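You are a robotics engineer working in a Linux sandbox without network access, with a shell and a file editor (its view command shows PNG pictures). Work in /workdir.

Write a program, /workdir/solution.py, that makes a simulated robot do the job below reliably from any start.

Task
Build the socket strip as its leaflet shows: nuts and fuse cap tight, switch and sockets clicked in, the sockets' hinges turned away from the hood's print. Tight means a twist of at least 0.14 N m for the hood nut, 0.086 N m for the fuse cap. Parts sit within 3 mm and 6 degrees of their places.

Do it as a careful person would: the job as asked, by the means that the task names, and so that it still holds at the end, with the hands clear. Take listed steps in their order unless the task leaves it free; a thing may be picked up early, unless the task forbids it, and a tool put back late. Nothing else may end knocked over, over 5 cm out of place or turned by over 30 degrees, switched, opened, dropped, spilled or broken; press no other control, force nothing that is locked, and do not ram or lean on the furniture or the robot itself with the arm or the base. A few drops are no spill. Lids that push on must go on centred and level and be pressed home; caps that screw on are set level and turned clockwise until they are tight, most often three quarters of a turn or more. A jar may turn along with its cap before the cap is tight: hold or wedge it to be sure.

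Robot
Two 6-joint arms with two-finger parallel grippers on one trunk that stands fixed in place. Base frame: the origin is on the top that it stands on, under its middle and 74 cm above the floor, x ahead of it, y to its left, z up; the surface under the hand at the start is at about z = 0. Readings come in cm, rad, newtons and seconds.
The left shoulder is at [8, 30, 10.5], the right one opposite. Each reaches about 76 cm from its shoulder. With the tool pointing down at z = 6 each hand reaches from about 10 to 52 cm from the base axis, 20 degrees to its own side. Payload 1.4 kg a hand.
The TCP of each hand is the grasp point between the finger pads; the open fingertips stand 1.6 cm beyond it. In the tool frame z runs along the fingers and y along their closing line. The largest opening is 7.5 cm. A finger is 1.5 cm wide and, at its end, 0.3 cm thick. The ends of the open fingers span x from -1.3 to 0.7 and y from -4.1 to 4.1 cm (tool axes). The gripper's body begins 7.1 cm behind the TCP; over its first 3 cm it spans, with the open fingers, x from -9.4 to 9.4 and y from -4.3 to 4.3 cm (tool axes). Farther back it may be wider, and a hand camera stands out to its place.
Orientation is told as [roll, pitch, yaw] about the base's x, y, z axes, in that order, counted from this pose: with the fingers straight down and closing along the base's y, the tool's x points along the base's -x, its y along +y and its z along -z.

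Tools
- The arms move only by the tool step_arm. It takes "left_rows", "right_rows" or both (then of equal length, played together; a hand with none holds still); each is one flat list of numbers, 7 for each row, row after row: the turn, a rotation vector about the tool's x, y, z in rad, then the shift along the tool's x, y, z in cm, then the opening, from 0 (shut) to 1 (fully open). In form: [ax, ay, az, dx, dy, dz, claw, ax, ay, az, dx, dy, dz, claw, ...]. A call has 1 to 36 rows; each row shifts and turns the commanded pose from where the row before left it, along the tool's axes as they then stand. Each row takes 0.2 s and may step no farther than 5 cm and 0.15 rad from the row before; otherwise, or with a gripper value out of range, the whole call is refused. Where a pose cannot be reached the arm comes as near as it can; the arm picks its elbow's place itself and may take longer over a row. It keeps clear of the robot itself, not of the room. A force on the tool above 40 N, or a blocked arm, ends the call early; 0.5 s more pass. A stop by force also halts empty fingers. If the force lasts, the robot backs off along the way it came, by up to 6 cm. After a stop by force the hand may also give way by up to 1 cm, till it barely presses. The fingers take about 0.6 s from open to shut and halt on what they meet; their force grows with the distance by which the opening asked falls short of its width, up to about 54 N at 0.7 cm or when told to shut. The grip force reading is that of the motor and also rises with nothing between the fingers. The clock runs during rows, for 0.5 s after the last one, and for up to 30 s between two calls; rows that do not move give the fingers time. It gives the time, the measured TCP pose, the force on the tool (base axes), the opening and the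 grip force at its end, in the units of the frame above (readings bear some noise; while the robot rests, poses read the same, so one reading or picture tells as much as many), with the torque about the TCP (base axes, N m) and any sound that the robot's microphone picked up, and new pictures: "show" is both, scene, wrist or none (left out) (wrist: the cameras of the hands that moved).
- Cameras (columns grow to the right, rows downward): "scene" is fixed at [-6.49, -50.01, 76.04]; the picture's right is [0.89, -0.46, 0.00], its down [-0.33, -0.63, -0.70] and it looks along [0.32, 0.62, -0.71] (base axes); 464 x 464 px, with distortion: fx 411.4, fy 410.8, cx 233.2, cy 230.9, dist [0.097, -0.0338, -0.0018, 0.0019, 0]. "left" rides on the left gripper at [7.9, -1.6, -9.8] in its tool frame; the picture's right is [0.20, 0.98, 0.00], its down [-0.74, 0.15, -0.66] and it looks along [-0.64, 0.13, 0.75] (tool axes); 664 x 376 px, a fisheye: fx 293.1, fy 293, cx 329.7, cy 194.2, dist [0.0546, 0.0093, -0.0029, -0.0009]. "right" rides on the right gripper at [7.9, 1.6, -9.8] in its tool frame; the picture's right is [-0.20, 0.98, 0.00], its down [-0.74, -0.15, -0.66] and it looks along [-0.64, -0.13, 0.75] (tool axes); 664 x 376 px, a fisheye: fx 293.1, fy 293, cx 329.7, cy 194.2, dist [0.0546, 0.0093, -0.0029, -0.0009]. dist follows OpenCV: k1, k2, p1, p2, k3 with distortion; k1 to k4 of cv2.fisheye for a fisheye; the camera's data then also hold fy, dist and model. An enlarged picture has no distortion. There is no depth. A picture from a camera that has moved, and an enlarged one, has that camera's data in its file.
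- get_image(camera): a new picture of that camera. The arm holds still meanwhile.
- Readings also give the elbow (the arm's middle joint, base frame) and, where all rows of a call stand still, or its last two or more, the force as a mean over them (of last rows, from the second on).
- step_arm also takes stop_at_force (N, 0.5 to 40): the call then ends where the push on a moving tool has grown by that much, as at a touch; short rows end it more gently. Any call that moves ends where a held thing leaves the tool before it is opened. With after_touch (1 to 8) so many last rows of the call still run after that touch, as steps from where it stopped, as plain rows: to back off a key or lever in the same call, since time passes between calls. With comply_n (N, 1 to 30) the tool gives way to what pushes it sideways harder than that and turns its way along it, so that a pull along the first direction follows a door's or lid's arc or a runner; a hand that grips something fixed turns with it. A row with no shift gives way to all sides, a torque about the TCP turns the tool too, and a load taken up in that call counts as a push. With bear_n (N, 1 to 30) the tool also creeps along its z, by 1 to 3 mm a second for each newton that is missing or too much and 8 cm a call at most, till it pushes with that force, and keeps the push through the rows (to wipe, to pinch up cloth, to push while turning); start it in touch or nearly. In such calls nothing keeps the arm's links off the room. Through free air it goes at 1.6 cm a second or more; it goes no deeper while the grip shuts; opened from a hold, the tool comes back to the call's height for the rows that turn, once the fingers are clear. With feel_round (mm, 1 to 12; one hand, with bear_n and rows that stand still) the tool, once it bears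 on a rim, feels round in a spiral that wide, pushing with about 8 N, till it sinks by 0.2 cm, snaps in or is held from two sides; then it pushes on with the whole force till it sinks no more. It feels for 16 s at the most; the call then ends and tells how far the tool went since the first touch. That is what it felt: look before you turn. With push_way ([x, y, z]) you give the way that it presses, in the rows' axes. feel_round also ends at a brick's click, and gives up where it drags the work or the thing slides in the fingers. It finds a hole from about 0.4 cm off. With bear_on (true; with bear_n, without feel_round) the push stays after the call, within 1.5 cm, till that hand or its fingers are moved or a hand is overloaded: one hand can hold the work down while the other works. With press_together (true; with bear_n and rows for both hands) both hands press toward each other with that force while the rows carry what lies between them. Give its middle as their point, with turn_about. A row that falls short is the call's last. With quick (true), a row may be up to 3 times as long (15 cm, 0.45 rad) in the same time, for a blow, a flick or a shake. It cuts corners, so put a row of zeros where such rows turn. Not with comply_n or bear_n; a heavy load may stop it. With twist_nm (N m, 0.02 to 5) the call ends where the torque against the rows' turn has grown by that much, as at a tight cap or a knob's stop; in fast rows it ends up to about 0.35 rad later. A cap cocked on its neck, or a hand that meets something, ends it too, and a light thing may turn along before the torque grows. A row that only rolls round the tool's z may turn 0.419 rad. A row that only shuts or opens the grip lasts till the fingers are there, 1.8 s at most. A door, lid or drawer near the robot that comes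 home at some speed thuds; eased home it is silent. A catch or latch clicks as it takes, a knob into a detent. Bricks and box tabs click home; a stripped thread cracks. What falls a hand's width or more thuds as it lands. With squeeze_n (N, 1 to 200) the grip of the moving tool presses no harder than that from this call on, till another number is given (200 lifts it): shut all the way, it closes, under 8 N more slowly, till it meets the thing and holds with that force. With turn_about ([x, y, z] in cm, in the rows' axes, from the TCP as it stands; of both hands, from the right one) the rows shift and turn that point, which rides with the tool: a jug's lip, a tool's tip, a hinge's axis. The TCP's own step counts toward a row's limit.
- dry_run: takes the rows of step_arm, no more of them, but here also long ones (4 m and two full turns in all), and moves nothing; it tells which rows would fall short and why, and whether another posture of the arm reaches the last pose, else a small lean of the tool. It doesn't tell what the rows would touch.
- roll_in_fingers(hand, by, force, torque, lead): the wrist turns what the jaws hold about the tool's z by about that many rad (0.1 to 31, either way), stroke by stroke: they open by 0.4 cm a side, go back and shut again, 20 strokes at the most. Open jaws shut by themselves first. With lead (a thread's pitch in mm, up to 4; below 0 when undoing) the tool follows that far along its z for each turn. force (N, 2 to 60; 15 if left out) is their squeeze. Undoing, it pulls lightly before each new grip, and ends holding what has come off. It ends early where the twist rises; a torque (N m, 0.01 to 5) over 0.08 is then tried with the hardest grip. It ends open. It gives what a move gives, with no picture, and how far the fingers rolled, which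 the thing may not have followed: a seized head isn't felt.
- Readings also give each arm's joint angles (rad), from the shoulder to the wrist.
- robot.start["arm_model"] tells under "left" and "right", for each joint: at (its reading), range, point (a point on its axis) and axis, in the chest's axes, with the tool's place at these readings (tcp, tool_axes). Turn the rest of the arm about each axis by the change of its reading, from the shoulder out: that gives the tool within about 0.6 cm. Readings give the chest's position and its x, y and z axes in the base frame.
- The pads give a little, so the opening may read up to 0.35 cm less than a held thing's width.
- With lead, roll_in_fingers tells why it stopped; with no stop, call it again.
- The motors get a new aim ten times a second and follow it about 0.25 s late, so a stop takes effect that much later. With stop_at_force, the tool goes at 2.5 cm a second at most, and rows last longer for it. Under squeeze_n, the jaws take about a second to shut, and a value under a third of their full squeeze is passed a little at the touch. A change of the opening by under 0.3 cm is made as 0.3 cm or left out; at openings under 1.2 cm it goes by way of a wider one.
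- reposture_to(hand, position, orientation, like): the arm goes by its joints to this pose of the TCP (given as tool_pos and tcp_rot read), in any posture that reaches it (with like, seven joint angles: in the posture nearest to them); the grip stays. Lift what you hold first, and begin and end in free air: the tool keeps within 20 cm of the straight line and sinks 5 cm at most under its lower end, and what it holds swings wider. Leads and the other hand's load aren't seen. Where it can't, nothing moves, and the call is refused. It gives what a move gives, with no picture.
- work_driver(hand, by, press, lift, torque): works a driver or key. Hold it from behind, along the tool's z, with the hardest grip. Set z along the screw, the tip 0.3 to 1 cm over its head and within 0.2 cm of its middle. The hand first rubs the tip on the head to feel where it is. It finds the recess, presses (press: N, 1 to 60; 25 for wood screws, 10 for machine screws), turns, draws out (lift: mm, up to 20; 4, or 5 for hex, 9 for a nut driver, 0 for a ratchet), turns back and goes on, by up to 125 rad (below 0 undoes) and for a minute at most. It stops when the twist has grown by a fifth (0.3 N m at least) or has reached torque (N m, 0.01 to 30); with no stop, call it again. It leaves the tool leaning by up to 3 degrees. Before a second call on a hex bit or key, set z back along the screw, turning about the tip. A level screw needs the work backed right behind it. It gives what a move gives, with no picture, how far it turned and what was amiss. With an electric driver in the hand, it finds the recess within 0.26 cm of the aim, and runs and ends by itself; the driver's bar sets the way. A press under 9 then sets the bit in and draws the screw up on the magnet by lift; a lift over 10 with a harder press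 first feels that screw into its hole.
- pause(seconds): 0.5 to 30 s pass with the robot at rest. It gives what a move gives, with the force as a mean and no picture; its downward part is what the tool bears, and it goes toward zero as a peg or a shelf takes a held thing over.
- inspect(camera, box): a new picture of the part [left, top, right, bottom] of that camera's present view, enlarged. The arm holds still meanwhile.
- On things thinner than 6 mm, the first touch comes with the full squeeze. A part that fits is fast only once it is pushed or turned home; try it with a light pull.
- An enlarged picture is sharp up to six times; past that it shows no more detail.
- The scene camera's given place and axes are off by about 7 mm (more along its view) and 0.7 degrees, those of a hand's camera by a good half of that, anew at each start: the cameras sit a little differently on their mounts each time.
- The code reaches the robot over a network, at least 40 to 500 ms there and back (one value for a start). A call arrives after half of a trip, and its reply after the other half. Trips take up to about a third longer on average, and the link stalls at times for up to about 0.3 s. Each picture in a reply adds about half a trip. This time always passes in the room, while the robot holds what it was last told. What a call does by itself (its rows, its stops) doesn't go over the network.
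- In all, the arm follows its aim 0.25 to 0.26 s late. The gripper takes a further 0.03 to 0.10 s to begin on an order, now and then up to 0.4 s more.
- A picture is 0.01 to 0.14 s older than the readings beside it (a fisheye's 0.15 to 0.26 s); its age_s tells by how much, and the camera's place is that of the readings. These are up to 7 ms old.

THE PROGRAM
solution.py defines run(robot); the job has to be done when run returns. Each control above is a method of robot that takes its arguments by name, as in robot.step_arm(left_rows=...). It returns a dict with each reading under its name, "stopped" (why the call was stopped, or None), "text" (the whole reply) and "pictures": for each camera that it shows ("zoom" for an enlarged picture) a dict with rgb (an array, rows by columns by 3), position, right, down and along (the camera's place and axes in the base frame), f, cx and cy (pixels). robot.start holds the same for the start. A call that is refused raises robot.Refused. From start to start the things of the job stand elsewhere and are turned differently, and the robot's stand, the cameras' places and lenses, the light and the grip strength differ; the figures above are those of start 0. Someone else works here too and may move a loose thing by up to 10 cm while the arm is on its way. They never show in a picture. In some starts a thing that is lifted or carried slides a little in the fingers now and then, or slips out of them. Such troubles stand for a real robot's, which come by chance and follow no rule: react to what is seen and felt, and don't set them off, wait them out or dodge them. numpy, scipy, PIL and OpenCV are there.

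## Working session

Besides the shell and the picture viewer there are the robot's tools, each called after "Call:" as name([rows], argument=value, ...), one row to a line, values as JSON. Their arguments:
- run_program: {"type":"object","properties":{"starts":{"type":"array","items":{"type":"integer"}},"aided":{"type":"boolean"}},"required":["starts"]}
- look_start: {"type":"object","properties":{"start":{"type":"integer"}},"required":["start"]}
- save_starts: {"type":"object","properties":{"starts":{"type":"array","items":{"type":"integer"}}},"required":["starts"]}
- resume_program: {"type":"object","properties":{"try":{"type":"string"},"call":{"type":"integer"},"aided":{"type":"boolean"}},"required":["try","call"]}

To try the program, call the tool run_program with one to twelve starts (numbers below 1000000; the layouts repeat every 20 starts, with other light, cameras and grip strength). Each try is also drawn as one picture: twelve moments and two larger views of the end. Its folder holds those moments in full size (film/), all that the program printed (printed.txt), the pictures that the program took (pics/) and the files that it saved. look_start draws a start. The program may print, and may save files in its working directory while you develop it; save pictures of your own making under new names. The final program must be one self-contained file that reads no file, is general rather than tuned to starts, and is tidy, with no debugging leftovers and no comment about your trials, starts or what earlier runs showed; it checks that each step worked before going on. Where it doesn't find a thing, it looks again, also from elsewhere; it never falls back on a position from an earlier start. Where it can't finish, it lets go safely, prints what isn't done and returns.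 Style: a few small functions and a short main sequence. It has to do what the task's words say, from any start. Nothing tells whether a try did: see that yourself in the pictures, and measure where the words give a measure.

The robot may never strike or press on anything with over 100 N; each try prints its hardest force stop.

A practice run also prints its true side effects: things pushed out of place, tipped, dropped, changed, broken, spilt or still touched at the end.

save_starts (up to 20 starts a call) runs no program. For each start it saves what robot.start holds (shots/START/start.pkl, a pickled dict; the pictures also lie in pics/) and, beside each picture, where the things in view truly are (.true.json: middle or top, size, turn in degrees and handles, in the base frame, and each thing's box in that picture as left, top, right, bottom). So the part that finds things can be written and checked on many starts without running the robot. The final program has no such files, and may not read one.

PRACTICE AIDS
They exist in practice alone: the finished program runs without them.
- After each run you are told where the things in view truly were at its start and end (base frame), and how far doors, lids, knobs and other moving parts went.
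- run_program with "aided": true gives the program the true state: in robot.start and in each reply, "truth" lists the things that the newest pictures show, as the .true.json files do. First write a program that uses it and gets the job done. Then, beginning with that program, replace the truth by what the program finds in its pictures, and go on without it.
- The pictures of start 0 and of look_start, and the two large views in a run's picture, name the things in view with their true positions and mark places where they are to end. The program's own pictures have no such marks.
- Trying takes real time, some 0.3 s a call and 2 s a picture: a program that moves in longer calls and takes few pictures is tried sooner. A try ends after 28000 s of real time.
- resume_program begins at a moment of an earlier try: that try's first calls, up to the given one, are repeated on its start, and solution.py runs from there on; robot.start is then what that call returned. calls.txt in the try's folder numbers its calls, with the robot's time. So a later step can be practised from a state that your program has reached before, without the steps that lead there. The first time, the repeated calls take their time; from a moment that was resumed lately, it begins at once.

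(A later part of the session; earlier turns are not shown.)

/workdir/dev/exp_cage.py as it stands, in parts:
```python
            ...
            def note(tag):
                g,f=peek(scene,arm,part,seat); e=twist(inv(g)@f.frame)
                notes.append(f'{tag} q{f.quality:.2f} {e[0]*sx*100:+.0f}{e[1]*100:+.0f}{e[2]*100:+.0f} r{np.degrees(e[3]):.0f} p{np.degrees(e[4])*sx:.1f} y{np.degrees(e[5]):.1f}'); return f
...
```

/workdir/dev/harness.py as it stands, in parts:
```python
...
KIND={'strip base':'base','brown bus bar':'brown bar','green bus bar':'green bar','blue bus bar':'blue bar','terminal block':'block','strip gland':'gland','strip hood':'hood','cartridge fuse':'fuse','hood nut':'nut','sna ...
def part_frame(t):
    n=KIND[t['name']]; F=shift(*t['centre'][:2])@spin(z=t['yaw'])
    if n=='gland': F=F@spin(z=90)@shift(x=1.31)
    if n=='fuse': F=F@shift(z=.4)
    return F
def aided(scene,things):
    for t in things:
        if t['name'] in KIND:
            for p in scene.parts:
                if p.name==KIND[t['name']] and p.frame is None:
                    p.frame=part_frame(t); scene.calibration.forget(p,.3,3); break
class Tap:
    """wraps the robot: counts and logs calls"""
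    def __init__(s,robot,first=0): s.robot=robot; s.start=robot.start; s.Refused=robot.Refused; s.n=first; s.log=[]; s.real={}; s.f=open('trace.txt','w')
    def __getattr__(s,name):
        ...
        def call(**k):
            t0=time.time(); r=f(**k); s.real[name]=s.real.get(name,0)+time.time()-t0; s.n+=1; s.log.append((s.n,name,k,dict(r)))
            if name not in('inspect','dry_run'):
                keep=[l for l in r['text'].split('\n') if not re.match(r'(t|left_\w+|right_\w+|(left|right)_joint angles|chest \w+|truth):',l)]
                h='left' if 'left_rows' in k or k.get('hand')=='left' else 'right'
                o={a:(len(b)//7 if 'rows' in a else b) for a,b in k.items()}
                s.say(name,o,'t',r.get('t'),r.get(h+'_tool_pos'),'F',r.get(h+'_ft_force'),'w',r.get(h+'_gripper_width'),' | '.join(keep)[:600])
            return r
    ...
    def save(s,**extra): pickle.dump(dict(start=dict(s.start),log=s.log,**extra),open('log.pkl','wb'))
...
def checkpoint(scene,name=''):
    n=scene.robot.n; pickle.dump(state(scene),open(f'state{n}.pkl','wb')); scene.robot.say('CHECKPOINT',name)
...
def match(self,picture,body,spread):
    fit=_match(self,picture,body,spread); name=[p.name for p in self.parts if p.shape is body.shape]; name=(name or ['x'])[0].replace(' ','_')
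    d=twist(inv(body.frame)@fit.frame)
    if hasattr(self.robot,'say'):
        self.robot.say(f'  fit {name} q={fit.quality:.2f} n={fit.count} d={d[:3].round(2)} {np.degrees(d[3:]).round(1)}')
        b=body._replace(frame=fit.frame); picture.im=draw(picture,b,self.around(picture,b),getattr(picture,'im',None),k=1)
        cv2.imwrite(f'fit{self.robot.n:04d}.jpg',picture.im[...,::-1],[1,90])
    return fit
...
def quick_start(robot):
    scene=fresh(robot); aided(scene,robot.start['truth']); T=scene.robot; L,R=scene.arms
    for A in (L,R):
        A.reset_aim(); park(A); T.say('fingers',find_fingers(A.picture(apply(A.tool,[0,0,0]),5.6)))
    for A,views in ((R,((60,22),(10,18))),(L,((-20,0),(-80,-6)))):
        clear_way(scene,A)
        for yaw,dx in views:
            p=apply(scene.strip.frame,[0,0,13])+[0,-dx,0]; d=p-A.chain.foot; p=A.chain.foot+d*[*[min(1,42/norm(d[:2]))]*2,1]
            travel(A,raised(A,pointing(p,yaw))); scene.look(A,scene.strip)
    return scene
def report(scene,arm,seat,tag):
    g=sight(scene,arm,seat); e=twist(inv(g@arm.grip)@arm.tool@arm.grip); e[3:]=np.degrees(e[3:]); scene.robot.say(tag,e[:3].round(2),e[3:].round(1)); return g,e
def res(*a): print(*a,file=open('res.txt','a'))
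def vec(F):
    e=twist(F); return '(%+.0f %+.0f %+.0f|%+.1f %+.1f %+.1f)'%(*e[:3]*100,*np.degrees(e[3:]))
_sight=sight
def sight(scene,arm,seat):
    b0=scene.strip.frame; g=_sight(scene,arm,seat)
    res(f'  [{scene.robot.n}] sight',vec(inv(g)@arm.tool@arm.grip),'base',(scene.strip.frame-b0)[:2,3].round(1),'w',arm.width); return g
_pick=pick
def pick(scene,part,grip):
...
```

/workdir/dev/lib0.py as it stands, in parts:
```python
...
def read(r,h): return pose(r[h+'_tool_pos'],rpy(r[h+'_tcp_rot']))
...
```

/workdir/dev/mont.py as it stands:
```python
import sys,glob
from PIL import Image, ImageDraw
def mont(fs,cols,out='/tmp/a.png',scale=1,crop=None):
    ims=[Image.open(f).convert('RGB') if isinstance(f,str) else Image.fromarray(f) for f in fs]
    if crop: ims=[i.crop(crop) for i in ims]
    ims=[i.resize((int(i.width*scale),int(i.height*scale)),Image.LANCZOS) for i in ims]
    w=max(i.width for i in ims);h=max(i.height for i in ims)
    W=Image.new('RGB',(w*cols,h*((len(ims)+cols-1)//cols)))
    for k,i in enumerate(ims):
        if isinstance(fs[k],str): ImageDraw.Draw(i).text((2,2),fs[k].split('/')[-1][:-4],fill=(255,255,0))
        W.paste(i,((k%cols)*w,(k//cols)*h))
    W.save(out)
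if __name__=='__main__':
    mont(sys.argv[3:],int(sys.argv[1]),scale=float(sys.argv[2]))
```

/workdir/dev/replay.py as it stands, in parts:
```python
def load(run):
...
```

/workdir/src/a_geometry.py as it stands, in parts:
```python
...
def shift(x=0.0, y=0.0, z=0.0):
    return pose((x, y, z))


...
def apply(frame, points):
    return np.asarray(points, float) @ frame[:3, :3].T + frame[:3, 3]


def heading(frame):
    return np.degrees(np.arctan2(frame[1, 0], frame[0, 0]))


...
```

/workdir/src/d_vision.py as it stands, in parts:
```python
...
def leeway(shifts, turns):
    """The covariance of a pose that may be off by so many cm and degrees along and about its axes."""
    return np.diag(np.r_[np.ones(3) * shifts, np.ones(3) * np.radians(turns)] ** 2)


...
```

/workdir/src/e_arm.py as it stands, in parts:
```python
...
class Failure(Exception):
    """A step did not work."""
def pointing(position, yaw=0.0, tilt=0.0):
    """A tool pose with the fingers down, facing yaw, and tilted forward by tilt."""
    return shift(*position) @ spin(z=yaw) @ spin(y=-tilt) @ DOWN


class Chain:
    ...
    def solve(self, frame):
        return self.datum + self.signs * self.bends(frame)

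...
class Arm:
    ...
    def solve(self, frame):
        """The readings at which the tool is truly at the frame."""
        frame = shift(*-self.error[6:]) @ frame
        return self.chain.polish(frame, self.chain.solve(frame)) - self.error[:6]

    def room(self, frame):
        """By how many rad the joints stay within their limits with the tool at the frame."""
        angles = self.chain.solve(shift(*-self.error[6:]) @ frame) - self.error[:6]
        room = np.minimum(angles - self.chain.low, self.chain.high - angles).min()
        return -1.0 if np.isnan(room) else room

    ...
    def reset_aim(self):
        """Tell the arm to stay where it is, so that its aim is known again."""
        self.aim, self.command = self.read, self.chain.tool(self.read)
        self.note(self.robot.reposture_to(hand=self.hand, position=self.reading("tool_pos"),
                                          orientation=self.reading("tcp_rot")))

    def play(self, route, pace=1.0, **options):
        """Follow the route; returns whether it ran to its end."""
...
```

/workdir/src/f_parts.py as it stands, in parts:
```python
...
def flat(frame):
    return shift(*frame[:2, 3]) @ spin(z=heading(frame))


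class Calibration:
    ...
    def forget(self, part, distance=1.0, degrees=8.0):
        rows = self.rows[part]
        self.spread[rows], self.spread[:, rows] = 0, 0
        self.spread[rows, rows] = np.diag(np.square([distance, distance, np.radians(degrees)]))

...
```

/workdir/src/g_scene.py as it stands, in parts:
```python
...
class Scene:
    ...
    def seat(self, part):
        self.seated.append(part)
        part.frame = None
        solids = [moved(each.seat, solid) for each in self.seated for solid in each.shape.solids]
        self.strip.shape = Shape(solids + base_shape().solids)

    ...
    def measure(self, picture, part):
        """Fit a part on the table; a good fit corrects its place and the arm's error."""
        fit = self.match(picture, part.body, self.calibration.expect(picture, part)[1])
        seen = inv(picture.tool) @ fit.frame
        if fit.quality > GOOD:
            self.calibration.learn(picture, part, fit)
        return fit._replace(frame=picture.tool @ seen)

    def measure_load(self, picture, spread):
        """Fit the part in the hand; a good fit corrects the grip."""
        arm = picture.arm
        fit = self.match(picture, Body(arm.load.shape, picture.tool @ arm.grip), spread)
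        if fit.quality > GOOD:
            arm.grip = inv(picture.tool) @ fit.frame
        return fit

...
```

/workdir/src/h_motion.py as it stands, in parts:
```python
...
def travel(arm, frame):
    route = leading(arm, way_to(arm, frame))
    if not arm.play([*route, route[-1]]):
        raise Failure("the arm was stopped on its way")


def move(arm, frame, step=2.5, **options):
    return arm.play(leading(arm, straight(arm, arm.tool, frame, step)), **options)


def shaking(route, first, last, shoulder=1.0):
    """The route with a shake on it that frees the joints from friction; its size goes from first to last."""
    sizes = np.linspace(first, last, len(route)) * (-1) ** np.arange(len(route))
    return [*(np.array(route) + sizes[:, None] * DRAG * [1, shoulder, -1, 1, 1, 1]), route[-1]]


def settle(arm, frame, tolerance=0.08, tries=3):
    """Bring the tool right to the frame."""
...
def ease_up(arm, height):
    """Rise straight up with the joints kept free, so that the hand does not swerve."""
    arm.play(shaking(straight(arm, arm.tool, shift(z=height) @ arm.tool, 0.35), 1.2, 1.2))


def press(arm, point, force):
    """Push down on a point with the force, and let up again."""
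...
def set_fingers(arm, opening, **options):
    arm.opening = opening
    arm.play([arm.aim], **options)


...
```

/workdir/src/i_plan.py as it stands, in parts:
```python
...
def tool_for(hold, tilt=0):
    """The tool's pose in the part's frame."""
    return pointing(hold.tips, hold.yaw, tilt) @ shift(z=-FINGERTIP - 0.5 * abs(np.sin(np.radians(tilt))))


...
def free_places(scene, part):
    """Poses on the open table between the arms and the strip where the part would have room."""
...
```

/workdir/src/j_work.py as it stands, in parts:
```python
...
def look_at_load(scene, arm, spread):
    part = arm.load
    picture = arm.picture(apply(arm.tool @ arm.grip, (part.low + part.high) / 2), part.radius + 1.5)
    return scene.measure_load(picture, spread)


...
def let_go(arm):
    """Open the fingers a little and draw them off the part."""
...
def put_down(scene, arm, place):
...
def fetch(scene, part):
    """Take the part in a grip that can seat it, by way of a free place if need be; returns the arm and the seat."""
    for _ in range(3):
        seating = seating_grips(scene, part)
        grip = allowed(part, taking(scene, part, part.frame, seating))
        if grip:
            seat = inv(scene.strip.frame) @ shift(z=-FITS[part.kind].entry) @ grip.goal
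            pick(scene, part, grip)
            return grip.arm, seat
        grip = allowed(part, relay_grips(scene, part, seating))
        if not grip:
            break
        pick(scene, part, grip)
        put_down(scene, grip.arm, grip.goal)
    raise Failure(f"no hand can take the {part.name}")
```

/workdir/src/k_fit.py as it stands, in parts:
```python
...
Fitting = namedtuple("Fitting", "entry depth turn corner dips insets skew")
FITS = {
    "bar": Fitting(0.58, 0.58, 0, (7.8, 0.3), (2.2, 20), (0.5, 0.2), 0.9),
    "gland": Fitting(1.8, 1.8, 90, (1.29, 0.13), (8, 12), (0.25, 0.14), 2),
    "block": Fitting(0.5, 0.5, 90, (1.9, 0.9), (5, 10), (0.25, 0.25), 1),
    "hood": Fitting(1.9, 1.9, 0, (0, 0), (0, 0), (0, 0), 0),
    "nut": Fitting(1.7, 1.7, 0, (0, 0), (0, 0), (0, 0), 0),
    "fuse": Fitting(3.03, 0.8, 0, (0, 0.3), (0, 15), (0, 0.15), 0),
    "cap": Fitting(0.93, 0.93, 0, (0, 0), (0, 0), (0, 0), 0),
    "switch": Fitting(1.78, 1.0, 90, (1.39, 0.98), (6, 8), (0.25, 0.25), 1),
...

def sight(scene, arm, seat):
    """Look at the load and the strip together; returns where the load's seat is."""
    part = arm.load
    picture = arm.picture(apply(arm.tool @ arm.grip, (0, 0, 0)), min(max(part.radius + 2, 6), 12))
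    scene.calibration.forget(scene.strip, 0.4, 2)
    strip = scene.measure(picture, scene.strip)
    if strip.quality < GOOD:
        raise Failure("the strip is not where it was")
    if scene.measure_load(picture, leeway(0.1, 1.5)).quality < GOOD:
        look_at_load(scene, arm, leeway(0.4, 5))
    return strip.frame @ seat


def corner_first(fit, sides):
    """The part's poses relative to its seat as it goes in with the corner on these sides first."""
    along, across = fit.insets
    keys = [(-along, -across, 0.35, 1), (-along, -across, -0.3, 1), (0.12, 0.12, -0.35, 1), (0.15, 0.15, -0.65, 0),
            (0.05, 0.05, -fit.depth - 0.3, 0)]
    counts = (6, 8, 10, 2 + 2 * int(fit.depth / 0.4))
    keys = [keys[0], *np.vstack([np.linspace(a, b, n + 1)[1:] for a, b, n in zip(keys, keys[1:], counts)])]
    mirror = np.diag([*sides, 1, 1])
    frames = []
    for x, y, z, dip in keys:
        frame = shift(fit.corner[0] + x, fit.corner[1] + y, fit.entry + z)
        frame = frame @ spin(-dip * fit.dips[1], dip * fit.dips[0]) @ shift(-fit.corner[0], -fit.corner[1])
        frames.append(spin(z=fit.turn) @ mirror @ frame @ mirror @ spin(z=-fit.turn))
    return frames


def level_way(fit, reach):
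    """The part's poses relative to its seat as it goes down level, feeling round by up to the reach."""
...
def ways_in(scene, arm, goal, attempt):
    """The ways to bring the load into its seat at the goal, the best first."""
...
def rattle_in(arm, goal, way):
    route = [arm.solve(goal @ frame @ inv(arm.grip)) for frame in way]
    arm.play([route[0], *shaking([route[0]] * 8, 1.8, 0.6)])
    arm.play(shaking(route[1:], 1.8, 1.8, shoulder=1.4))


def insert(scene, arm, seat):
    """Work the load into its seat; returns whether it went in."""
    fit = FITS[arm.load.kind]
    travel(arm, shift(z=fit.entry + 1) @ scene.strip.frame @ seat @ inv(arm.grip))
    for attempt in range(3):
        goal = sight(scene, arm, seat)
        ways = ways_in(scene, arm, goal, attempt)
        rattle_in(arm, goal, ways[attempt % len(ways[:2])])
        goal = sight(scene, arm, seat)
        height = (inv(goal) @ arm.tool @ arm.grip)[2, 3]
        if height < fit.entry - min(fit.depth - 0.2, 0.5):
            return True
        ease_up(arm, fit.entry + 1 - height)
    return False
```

View /tmp/a.png

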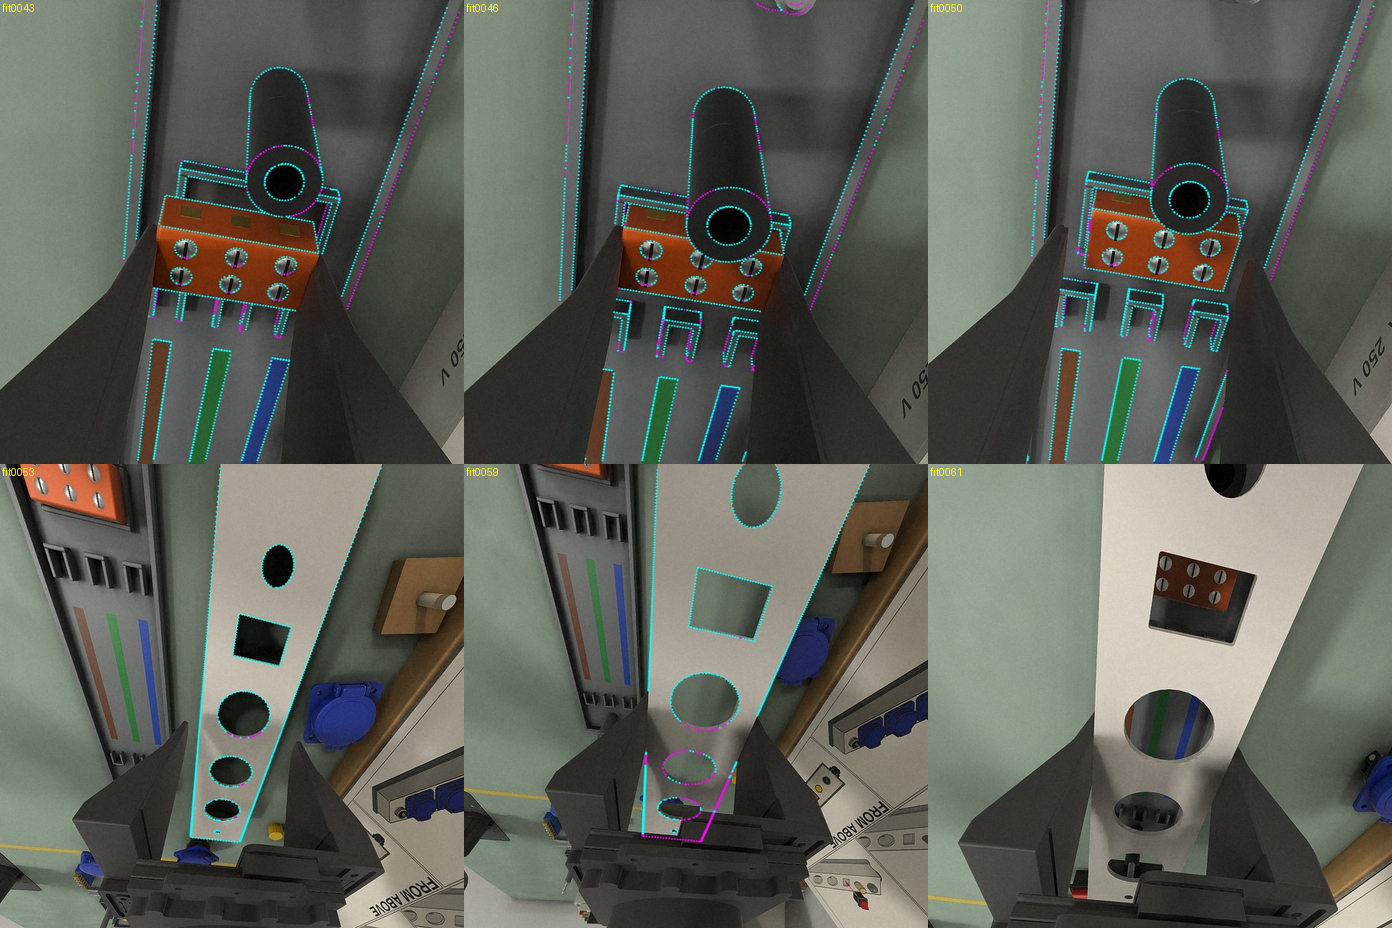

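```bash
cd /workdir
python3 - <<'EOF'
s=open('src/k_fit.py').read()
a=s.index("def sight("); b=s.index("def corner_first")
s=s[:a]+'''def look_at_seat(scene, arm, part):
    """A picture of a part's seat, and where the strip is in it."""
    picture = arm.picture(apply(scene.strip.frame @ part.seat, (0, 0, 0.5 + FITS[part.kind].entry)),
                          min(max(part.radius + 2, 6), 12))
    scene.calibration.forget(scene.strip, 0.4, 2)
    strip = scene.measure(picture, scene.strip)
    if strip.quality < GOOD:
        raise Failure("the strip is not where it was")
    return picture, strip.frame


def sight(scene, arm):
    """Look at the load and the strip together; returns where the load's seat is."""
    picture, strip = look_at_seat(scene, arm, arm.load)
    if scene.measure_load(picture, leeway(0.1, 1.5)).quality < GOOD:
        look_at_load(scene, arm, leeway(0.4, 5))
    return strip @ arm.load.seat


def seating(scene, arm, part, heights):
    """Look for a part that was let go at these heights over its seat; returns the seat and its pose from there."""
    picture, strip = look_at_seat(scene, arm, part)
    goal = strip @ part.seat
    fits = [scene.match(picture, Body(part.shape, goal @ shift(z=z)), leeway([0.23, 0.2, 0.23], 3)) for z in heights]
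    fit = max(fits, key=lambda fit: fit.quality)
    part.frame = fit.frame
    return goal, inv(goal) @ fit.frame


def trace(arm, goal, tool, places, step=0.1, size=1.2):
    """Shake the tool along a line of places; they are shifts of its pose in the goal's frame."""
    places = np.array(places, float)
    way = [np.linspace(a, b, 2 + int(norm(b - a) / step))[1:] for a, b in zip(places, places[1:])]
    arm.play(shaking([arm.solve(goal @ shift(*place) @ tool) for place in np.vstack(way)], size, size))


def lay_bar(scene, arm):
    """Set a bar on its slots and nudge it till its own weight drops it in, one end after the other."""
    part, entry = arm.load, FITS["bar"].entry
    travel(arm, shift(z=entry + 1) @ scene.strip.frame @ part.seat @ inv(arm.grip))
    goal, side = sight(scene, arm), np.sign(arm.grip[0, 0])
    held = inv(arm.grip)
    tool = pointing((held[0, 3], 0, 0.85 + FINGERTIP), heading(held @ DOWN))
    x, touch = -0.2 * side, held[2, 3] + entry - tool[2, 3]
    trace(arm, goal, tool, [(x, 0, touch + 1), (x, 0, touch + 0.4), (x, 0, touch - 0.1)], 0.07, 1.6)
    arm.load = None
    for _ in range(6):
        set_fingers(arm, 1.0)
        trace(arm, goal, tool, [(x, y, 0) for y in (0, 0.6, -0.6, 0.6, 0)], 0.12)
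        goal, off = seating(scene, arm, part, [0.3])
        if off[2, 3] < 0.13:
            return True
        side = -np.sign(off[2, 0]) if abs(off[2, 0]) > 0.02 else -np.sign(off[0, 3])
        x = (inv(goal) @ arm.tool)[0, 3] - tool[0, 3]
        push = side * 0.55 - off[0, 3] if abs(off[2, 0]) > 0.02 else side * 0.35 - off[0, 3]
        set_fingers(arm, 0, squeeze_n=6)
        trace(arm, goal, tool, [(x, 0, 0), (x + push, 0, 0)], 0.08)
        x += push - 0.15 * side
    return False


'''+s[b:]
a=s.index("def insert(")
s=s[:a]+'''def insert(scene, arm):
    """Work the load into its seat; returns whether it went in."""
    part, fit = arm.load, FITS[arm.load.kind]
    for attempt in range(3):
        over = shift(z=fit.entry + 1) @ scene.strip.frame @ part.seat @ inv(arm.grip)
        if part.kind == "hood":
            side = scene.strip.frame[:3, 1] * np.sign(scene.strip.frame[:3, 1] @ (arm.chain.foot - over[:3, 3]))
            travel(arm, shift(*8 * side + [0, 0, 3.5]) @ over)
            goal = sight(scene, arm)
            move(arm, shift(z=6.2) @ goal @ inv(arm.grip))
            settle(arm, shift(z=6.2) @ goal @ inv(arm.grip), 0.15, 1)
            trace(arm, goal, inv(arm.grip), [(0, 0, 6.2), (0, 0, fit.entry + 0.35)], 0.3)
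        else:
            if not attempt:
                travel(arm, over)
            goal = sight(scene, arm)
        ways = ways_in(scene, arm, goal, attempt)
        rattle_in(arm, goal, ways[attempt % len(ways[:2])])
        if part.kind == "hood":
            look_at_load(scene, arm, leeway(0.2, 2))
        else:
            goal = sight(scene, arm)
        height = (inv(goal) @ arm.tool @ arm.grip)[2, 3]
        if height < fit.entry - min(fit.depth - 0.2, 0.5 + (part.kind == "hood")):
            return True
        ease_up(arm, fit.entry + 1 - height)
    return False
'''
s=s.replace('"nut": Fitting(1.7, 1.7,','"nut": Fitting(1.7, 0.6,').replace('"cap": Fitting(0.93, 0.93,','"cap": Fitting(0.93, 0.6,')
open('src/k_fit.py','w').write(s)
s=open('src/j_work.py').read()
s=s.replace("            seat = inv(scene","            part.seat = inv(scene").replace("return grip.arm, seat","return grip.arm").replace("returns the arm and the seat","returns the arm")
open('src/j_work.py','w').write(s)
s=open('dev/harness.py').read()
a=s.index("def report("); b=s.index("def res(")
s=s[:a]+s[b:]
a=s.index("def sight(scene,arm,seat)"); b=s.index("_pick=pick")
s=s[:a]+'''def sight(scene,arm):
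    b0=scene.strip.frame; g=_sight(scene,arm)
    res(f'  [{scene.robot.n}] sight',vec(inv(g)@arm.tool@arm.grip),'base',(scene.strip.frame-b0)[:2,3].round(1),'w',arm.width); return g
_seating=seating
def seating(scene,arm,part,heights):
    b0=scene.strip.frame; g,o=_seating(scene,arm,part,heights)
    res(f'  [{scene.robot.n}] seating',vec(o),'base',(scene.strip.frame-b0)[:2,3].round(1),'tool',vec(inv(g)@arm.tool@DOWN@shift(z=-FINGERTIP)).split('|')[0]); return g,o
'''+s[b:]
s=s.replace("    for A,views in","    aided(scene,[t for t in T.get_image(camera='scene')['truth'] if t['name'] in KIND and all(p.frame is None or norm(p.frame[:2,3]-part_frame(t)[:2,3])>1 for p in scene.parts)])\n    for A,views in").replace("if name not in('inspect','dry_run')","if name not in('inspect','dry_run','get_image')")
s=s.replace("                    p.frame=part_frame(t); scene.calibration.forget(p,.3,3); break","""                    p.frame=part_frame(t); scene.calibration.forget(p,.3,3)
                    if p.kind=='fuse': scene.holder.frame=flat(p.frame); scene.calibration.forget(scene.holder,.3,3)
                    break""")
s+='''def heard(arm): return [l for l in arm.reply['text'].split('\\n') if not re.match(r'(t|left_[\\w ]+|right_[\\w ]+|chest \\w+|truth|(left|right) joints allow.*):',l)]
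'''
open('dev/harness.py','w').write(s)
EOF
sed -i 's/seating = seating_grips(scene, part)/seaters = seating_grips(scene, part)/; s/taking(scene, part, part.frame, seating))/taking(scene, part, part.frame, seaters))/; s/relay_grips(scene, part, seating))/relay_grips(scene, part, seaters))/' src/j_work.py
cat > dev/exp.py <<'EOF'
SKIP=['bar','gland','block']
def zlog(scene,arm,part): return vec(inv(scene.strip.frame@part.seat)@arm.tool@arm.grip)
def assemble(scene):
    for part in scene.kit:
        if part in scene.seated or part.kind in SKIP: continue
        checkpoint(scene,part.name)
        arm=fetch(scene,part); checkpoint(scene,'held')
        ok=insert(scene,arm); res('  inserted',ok,zlog(scene,arm,part),heard(arm))
        if not ok and part.kind not in('nut','cap'):
            if part.kind=='hood': return
            put_down(scene,arm,min(free_places(scene,part),key=lambda p:-min(arm.room(p@inv(arm.grip)),.3))); continue
        if part.kind in('nut','cap'):
            if not ok: g=sight(scene,arm); rattle_in(arm,g,level_way(FITS[part.kind],0))
            checkpoint(scene,'screw'); arm.play([arm.read])
            for k in range(5):
                arm.note(scene.robot.roll_in_fingers(hand=arm.hand,by=6.3,force=15,torque=.2 if part.kind=='nut' else .12,lead=1.5))
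                res('  roll',zlog(scene,arm,part).split('|')[0],heard(arm),arm.reply['stopped'])
                if arm.reply['stopped'] or 'twist' in arm.reply['text']: break
            z=(inv(scene.strip.frame@part.seat)@arm.tool@arm.grip)[2,3]
            part.frame=arm.tool@arm.grip; arm.load=None; arm.opening=arm.width; arm.reset_aim(); ease_up(arm,2.5)
        else:
            if part.kind=='socket': res('  press',[l for l in press(arm,(arm.tool@arm.grip)[:3,3],25).split('\n') if 'sound' in l or 'click' in l]); sight(scene,arm)
            let_go(arm)
        if part.kind=='switch':
            seating(scene,arm,part,[0,.5,1]); set_fingers(arm,0,squeeze_n=10)
            top=pointing(apply(scene.strip.frame@part.seat,(0,0,2.42+FINGERTIP)),heading(arm.tool@DOWN)); settle(arm,shift(z=1)@top); move(arm,shift(z=-.1)@top,.3)
            res('  press',[l for l in press(arm,apply(arm.tool,(0,0,FINGERTIP)),25).split('\n') if 'sound' in l or 'click' in l],vec(inv(top)@arm.tool)); arm.opening=4; ease_up(arm,1.5)
        seating(scene,arm,part,[-.5,0,.5,1])
        scene.seat(part)
def rest(robot):
    scene=quick_start(robot); T=scene.robot
    try: assemble(scene)
    except Failure as e: print('FAIL',e)
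    finally: T.save(); res({k:round(v) for k,v in T.real.items()},'cpu',round(time.process_time()))
def cage(robot):
    scene=quick_start(robot); T=scene.robot
    try:
        for part in scene.kit[:3]:
            arm=fetch(scene,part)
            for trial in range(2):
                ok=lay_bar(scene,arm); res('  laid',ok)
                if trial==0:
                    hold=[h for h in HOLDS['bar'] if inv(tool_for(h))[0,0]*arm.grip[0,0]>0][0]
                    settle(arm,flat(part.frame)@shift(z=part.frame[2,3]+.1)@tool_for(hold),.12,2)
                    set_fingers(arm,0,squeeze_n=25); arm.load=part; arm.grip=inv(arm.tool)@part.frame
                    ease_up(arm,1.6); look_at_load(scene,arm,leeway([.25,.25,.15],3))
            ease_up(arm,1.5); scene.seat(part)
    except Failure as e: print('FAIL',e)
    finally: T.save()
EOF
cat > solution.py <<'EOF'
exec(open('/workdir/dev/prod.py').read()); exec(open('/workdir/dev/harness.py').read())
exec(open('/workdir/dev/exp.py').read())
def run(robot):
    y=[t for t in robot.start['truth'] if t['name']=='strip base'][0]['centre'][1]
    (cage if min(abs(y-v) for v in (21.9,11.2,29.9))<.15 else rest)(robot)
EOF
grep -n "seating" src/*.py | cut -c1-150; python3 -c "exec(open('solution.py').read())"
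```

```text
src/i_plan.py:63:def seating_grips(scene, part):
src/i_plan.py:87:def relay_grips(scene, part, seating):
src/i_plan.py:88:    """Grips that bring the part to a free place from which a seating grip can take it."""
src/i_plan.py:91:    seating = seating[:1] if part.symmetry == 0 else seating
src/i_plan.py:94:        ease[index] = max(min(grip.arm.room(place @ grip.tool), 0.35) for grip in seating)
src/i_plan.py:100:        goals = [places[index] for index in sorted(ease, key=merit)[-12:] if taking(scene, part, places[index], seating)]
src/j_work.py:59:        seaters = seating_grips(scene, part)
src/k_fit.py:38:def seating(scene, arm, part, heights):
src/k_fit.py:68:        goal, off = seating(scene, arm, part, [0.3])
```

Call:
run_program(starts=[4,6,8,1,3], aided=true)

```text
start 4: the program ran to its end; ended at 354 s after 154 calls; force stops 0; side effects: none; picture: runs/026_start4/film.png
truly, at the start (base frame, cm): strip base middle [31.8, 21.9, 2.9], turned -103.0 degrees; brown bus bar middle [28.2, 44.5, 0.7], turned -4.0 degrees; green bus bar middle [53.3, 39.6, 0.7], turned -93.0 degrees; blue bus bar middle [28.6, 40.4, 0.7], turned 1.0 degrees; terminal block middle [52.4, 25.7, 0.8], turned -65.0 degrees; strip gland middle [48.0, 43.9, 1.2], turned -70.0 degrees; strip hood middle [44.7, 21.4, 1.9], turned -89.0 degrees; cartridge fuse middle [41.0, 44.7, 2.0], turned -91.0 degrees; hood nut middle [19.3, -7.3, 0.6], turned -107.0 degrees; hood nut middle [49.8, 1.3, 0.6], turned 76.0 degrees; snap-in socket middle [24.6, 0.0, 1.8], turned 76.0 degrees; snap-in socket middle [15.8, 3.5, 1.8], turned 177.0 degrees; snap-in socket middle [40.1, -8.3, 1.8], turned 71.0 degrees; rocker switch middle [10.0, 43.6, 1.4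], turned -172.0 degrees; fuse cap middle [53.6, 12.9, 0.8], turned -38.0 degrees; rail nut middle [40.3, -20.5, 0.9], turned -90.0 degrees
truly, at the end (base frame, cm): strip base middle [32.0, 22.7, 2.9], turned -103.0 degrees; brown bus bar middle [29.0, 19.0, 1.0], turned -103.0 degrees; green bus bar middle [31.0, 18.6, 1.0], turned -103.0 degrees; blue bus bar middle [32.9, 18.1, 1.0], turned -103.0 degrees; terminal block middle [52.4, 25.7, 0.8], turned -65.0 degrees; strip gland middle [48.0, 43.9, 1.2], turned -70.0 degrees; strip hood middle [44.7, 21.4, 1.9], turned -89.0 degrees; cartridge fuse middle [41.0, 44.7, 2.0], turned -91.0 degrees; hood nut middle [19.3, -7.3, 0.6], turned -107.0 degrees; hood nut middle [49.8, 1.3, 0.6], turned 76.0 degrees; snap-in socket middle [24.6, 0.0, 1.8], turned 76.0 degrees; snap-in socket middle [15.8, 3.5, 1.8], turned 177.0 degrees; snap-in socket middle [40.1, -8.3, 1.8], turned 71.0 degrees; rocker switch middle [10.0, 43.6, 1.4], turned -172.0 degrees; fuse cap middle [53.6, 12.9, 0.8], turned -38.0 degrees; socket lid middle [24.8, -0.1, 3.5], turned to -0.0 degrees (shut 0.0, open 115.0)
truly, parts that move: socket lid turns from 0 (shut) to 115 (open) degrees: -0 at the start, -0 to -0 on the way, -0 at the end

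start 6: the program ran to its end; ended at 383 s after 147 calls; force stops 0; side effects: none; picture: runs/026_start6/film.png
truly, at the start (base frame, cm): strip base middle [31.9, 11.2, 2.9], turned -87.0 degrees; brown bus bar middle [28.0, 37.7, 0.7], turned -1.0 degrees; green bus bar middle [39.0, 40.6, 0.7], turned 88.0 degrees; blue bus bar middle [29.3, 32.2, 0.7], turned 14.0 degrees; terminal block middle [15.5, 35.4, 0.8], turned -38.0 degrees; strip gland middle [21.9, 5.5, 1.2], turned -63.0 degrees; strip hood middle [44.0, 9.6, 1.9], turned -87.0 degrees; cartridge fuse middle [52.5, 27.8, 2.0], turned -108.0 degrees; hood nut middle [19.7, 11.4, 0.6], turned -116.0 degrees; hood nut middle [15.7, 7.1, 0.6], turned -82.0 degrees; snap-in socket middle [23.2, -12.1, 1.8], turned 94.0 degrees; snap-in socket middle [14.9, -15.2, 1.8], turned 106.0 degrees; snap-in socket middle [39.4, -12.9, 1.8], turned 83.0 degrees; rocker switch middle [21.2, 24.5, 1.4], turned -131.0 degrees; fuse cap middle [21.0, -3.8, 0.8], turned 26.0 degrees; rail nut middle [40.3, -30.5, 0.9], turned -90.0 degrees
truly, at the end (base frame, cm): strip base middle [31.6, 11.6, 2.9], turned -88.0 degrees; brown bus bar middle [29.7, 7.3, 1.0], turned -88.0 degrees; green bus bar middle [31.7, 7.4, 1.0], turned -88.0 degrees; blue bus bar middle [33.7, 7.5, 1.0], turned -88.0 degrees; terminal block middle [15.5, 35.4, 0.8], turned -38.0 degrees; strip gland middle [21.9, 5.5, 1.2], turned -63.0 degrees; strip hood middle [44.0, 9.6, 1.9], turned -87.0 degrees; cartridge fuse middle [52.5, 27.8, 2.0], turned -108.0 degrees; hood nut middle [19.7, 11.4, 0.6], turned -116.0 degrees; hood nut middle [15.7, 7.1, 0.6], turned -82.0 degrees; snap-in socket middle [23.2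, -12.1, 1.8], turned 94.0 degrees; snap-in socket middle [39.4, -12.9, 1.8], turned 83.0 degrees; rocker switch middle [21.2, 24.5, 1.4], turned -131.0 degrees; fuse cap middle [21.0, -3.8, 0.8], turned 26.0 degrees; mounting rail middle [29.8, -37.0, 0.4], turned 0.0 degrees; slide-in gland middle [33.0, -30.5, 1.2], turned -90.0 degrees
truly, parts that move: socket lid turns from 0 (shut) to 115 (open) degrees: -0 at the start, -0 to -0 on the way, -0 at the end

start 8: the program ran to its end; ended at 265 s after 121 calls; force stops 0; side effects: none; picture: runs/026_start8/film.png
truly, at the start (base frame, cm): strip base middle [32.8, 29.9, 2.9], turned -90.0 degrees; brown bus bar middle [31.9, 55.6, 0.7], turned 8.0 degrees; green bus bar middle [28.8, 59.5, 0.7], turned 0.0 degrees; blue bus bar middle [23.1, 50.9, 0.7], turned -5.0 degrees; terminal block middle [13.6, 41.9, 0.8], turned 116.0 degrees; strip gland middle [15.5, 26.2, 1.2], turned 17.0 degrees; strip hood middle [47.6, 30.7, 1.9], turned -90.0 degrees; cartridge fuse middle [44.1, 53.2, 2.0], turned -88.0 degrees; hood nut middle [17.5, -0.6, 0.6], turned -118.0 degrees; hood nut middle [45.6, 4.2, 0.6], turned 142.0 degrees; snap-in socket middle [12.7, 8.0, 1.8], turned -140.0 degrees; snap-in socket middle [37.7, 7.0, 1.8], turned -174.0 degrees; snap-in socket middle [21.9, 14.8, 1.8], turned 84.0 degrees; rocker switch middle [37.6, 63.5, 1.4], turned -108.0 degrees; fuse cap middle [17.7, 32.1, 0.8], turned 5.0 degrees; breaker box cover middle [45.2, -34.0, 3.8], turned -90.0 degrees
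truly, at the end (base frame, cm): strip base middle [32.7, 31.0, 2.9], turned -90.0 degrees; brown bus bar middle [30.8, 26.8, 1.0], turned -90.0 degrees; green bus bar middle [32.8, 26.8, 1.0], turned -90.0 degrees; blue bus bar middle [34.7, 26.9, 1.0], turned -90.0 degrees; terminal block middle [13.6, 41.9, 0.8], turned 116.0 degrees; strip gland middle [15.5, 26.2, 1.2], turned 17.0 degrees; strip hood middle [47.6, 30.7, 1.9], turned -90.0 degrees; cartridge fuse middle [44.1, 53.2, 2.0], turned -88.0 degrees; hood nut middle [17.5, -0.6, 0.6], turned -118.0 degrees; hood nut middle [45.6, 4.2, 0.6], turned 142.0 degrees; snap-in socket middle [12.7, 8.0, 1.8], turned -140.0 degrees; snap-in socket middle [37.7, 7.0, 1.8], turned -174.0 degrees; snap-in socket middle [21.9, 14.8, 1.8], turned 84.0 degrees; rocker switch middle [37.6, 63.5, 1.4], turned -108.0 degrees; fuse cap middle [17.7, 32.1, 0.8], turned 5.0 degrees; socket lid middle [22.1, 14.7, 3.5], turned to -0.0 degrees (shut 0.0, open 115.0)
truly, parts that move: socket lid turns from 0 (shut) to 115 (open) degrees: -0 at the start, -0 to -0 on the way, -0 at the end

start 1: the program ran to its end; ended at 110 s after 51 calls; force stops 0; side effects: st hood is still touched; picture: runs/026_start1/film.png
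truly, at the start (base frame, cm): strip base middle [33.9, 15.4, 2.9], turned -88.0 degrees; brown bus bar middle [21.5, 36.0, 0.7], turned 18.0 degrees; green bus bar middle [49.4, 41.6, 0.7], turned 160.0 degrees; blue bus bar middle [29.7, 41.6, 0.7], turned -176.0 degrees; terminal block middle [24.0, 21.5, 0.8], turned 105.0 degrees; strip gland middle [21.6, 5.7, 1.2], turned 4.0 degrees; strip hood middle [43.3, 11.5, 1.9], turned -90.0 degrees; cartridge fuse middle [52.4, 21.5, 2.0], turned -77.0 degrees; hood nut middle [10.4, 2.7, 0.6], turned -179.0 degrees; hood nut middle [15.5, 17.1, 0.6], turned 116.0 degrees; snap-in socket middle [41.2, -11.9, 1.8], turned 130.0 degrees; snap-in socket middle [27.1, -16.4, 1.8], turned -16.0 degrees; snap-in socket middle [50.6, 14.0, 1.8], turned 14.0 degrees; rocker switch middle [30.5, -9.0, 1.4], turned 12.0 degrees; fuse cap middle [51.7, -5.8, 0.8], turned -51.0 degrees; rail nut middle [40.3, -30.5, 0.9], turned -90.0 degrees
truly, at the end (base frame, cm): strip base middle [33.7, 15.3, 2.9], turned -88.0 degrees; brown bus bar middle [21.5, 36.0, 0.7], turned 18.0 degrees; green bus bar middle [49.4, 41.6, 0.7], turned 160.0 degrees; blue bus bar middle [29.7, 41.6, 0.7], turned -176.0 degrees; terminal block middle [24.0, 21.5, 0.8], turned 105.0 degrees; strip gland middle [21.6, 5.7, 1.2], turned 4.0 degrees; strip hood middle [33.6, 15.4, 4.4], turned -88.0 degrees; hood nut middle [10.4, 2.7, 0.6], turned -179.0 degrees; hood nut middle [15.5, 17.1, 0.6], turned 116.0 degrees; snap-in socket middle [41.2, -11.9, 1.8], turned 130.0 degrees; snap-in socket middle [27.1, -16.4, 1.8], turned -16.0 degrees; snap-in socket middle [50.6, 14.0, 1.8], turned 14.0 degrees; rocker switch middle [30.5, -9.0, 1.4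], turned 12.0 degrees; fuse cap middle [51.7, -5.8, 0.8], turned -51.0 degrees; socket lid middle [50.6, 13.8, 3.5], turned to -0.0 degrees (shut 0.0, open 115.0); fuse block middle [52.4, 21.5, 0.7], turned -77.0 degrees
truly, parts that move: socket lid turns from 0 (shut) to 115 (open) degrees: -0 at the start, -0 to -0 on the way, -0 at the end

start 3: the program ran to its end; ended at 108 s after 53 calls; force stops 0; side effects: st hood is still touched; picture: runs/026_start3/film.png
truly, at the start (base frame, cm): strip base middle [33.1, 19.3, 2.9], turned -86.0 degrees; brown bus bar middle [18.1, 44.5, 0.7], turned -2.0 degrees; green bus bar middle [17.8, 38.0, 0.7], turned 174.0 degrees; blue bus bar middle [39.7, 39.6, 0.7], turned 174.0 degrees; strip gland middle [48.9, 45.3, 1.2], turned 42.0 degrees; strip hood middle [45.4, 18.4, 1.9], turned -78.0 degrees; cartridge fuse middle [31.7, 45.0, 2.0], turned -99.0 degrees; hood nut middle [16.0, 21.2, 0.6], turned 15.0 degrees; hood nut middle [33.1, -2.4, 0.6], turned 57.0 degrees; snap-in socket middle [18.3, 9.2, 1.8], turned -19.0 degrees; snap-in socket middle [23.8, -5.3, 1.8], turned -88.0 degrees; snap-in socket middle [50.8, -7.2, 1.8], turned -151.0 degrees; rocker switch middle [22.7, 19.9, 1.4], turned -73.0 degrees; fuse cap middle [10.0, -0.8, 0.8], turned -109.0 degrees; rail nut middle [40.3, -20.5, 0.9], turned -90.0 degrees; cover nut middle [46.3, -23.5, 0.7], turned -90.0 degrees
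truly, at the end (base frame, cm): strip base middle [32.9, 19.2, 2.9], turned -86.0 degrees; brown bus bar middle [18.1, 44.5, 0.7], turned -2.0 degrees; green bus bar middle [17.8, 38.0, 0.7], turned 174.0 degrees; blue bus bar middle [39.7, 39.6, 0.7], turned 174.0 degrees; strip gland middle [48.9, 45.3, 1.2], turned 42.0 degrees; strip hood middle [32.7, 19.2, 4.5], turned -87.0 degrees; cartridge fuse middle [31.7, 45.0, 2.0], turned -99.0 degrees; hood nut middle [33.1, -2.4, 0.6], turned 57.0 degrees; snap-in socket middle [18.3, 9.2, 1.8], turned -19.0 degrees; snap-in socket middle [23.8, -5.3, 1.8], turned -88.0 degrees; snap-in socket middle [50.8, -7.2, 1.8], turned -151.0 degrees; rocker switch middle [22.7, 19.9, 1.4], turned -73.0 degrees; fuse cap middle [10.0, -0.8, 0.8], turned -109.0 degrees; socket lid middle [18.3, 9.0, 3.5], turned to -0.0 degrees (shut 0.0, open 115.0); mounting rail middle [29.8, -27.0, 0.4], turned 0.0 degrees; breaker box base middle [27.9, -44.0, 4.0], turned -90.0 degrees
truly, parts that move: socket lid turns from 0 (shut) to 115 (open) degrees: -0 at the start, -0 to -0 on the way, -0 at the end
```

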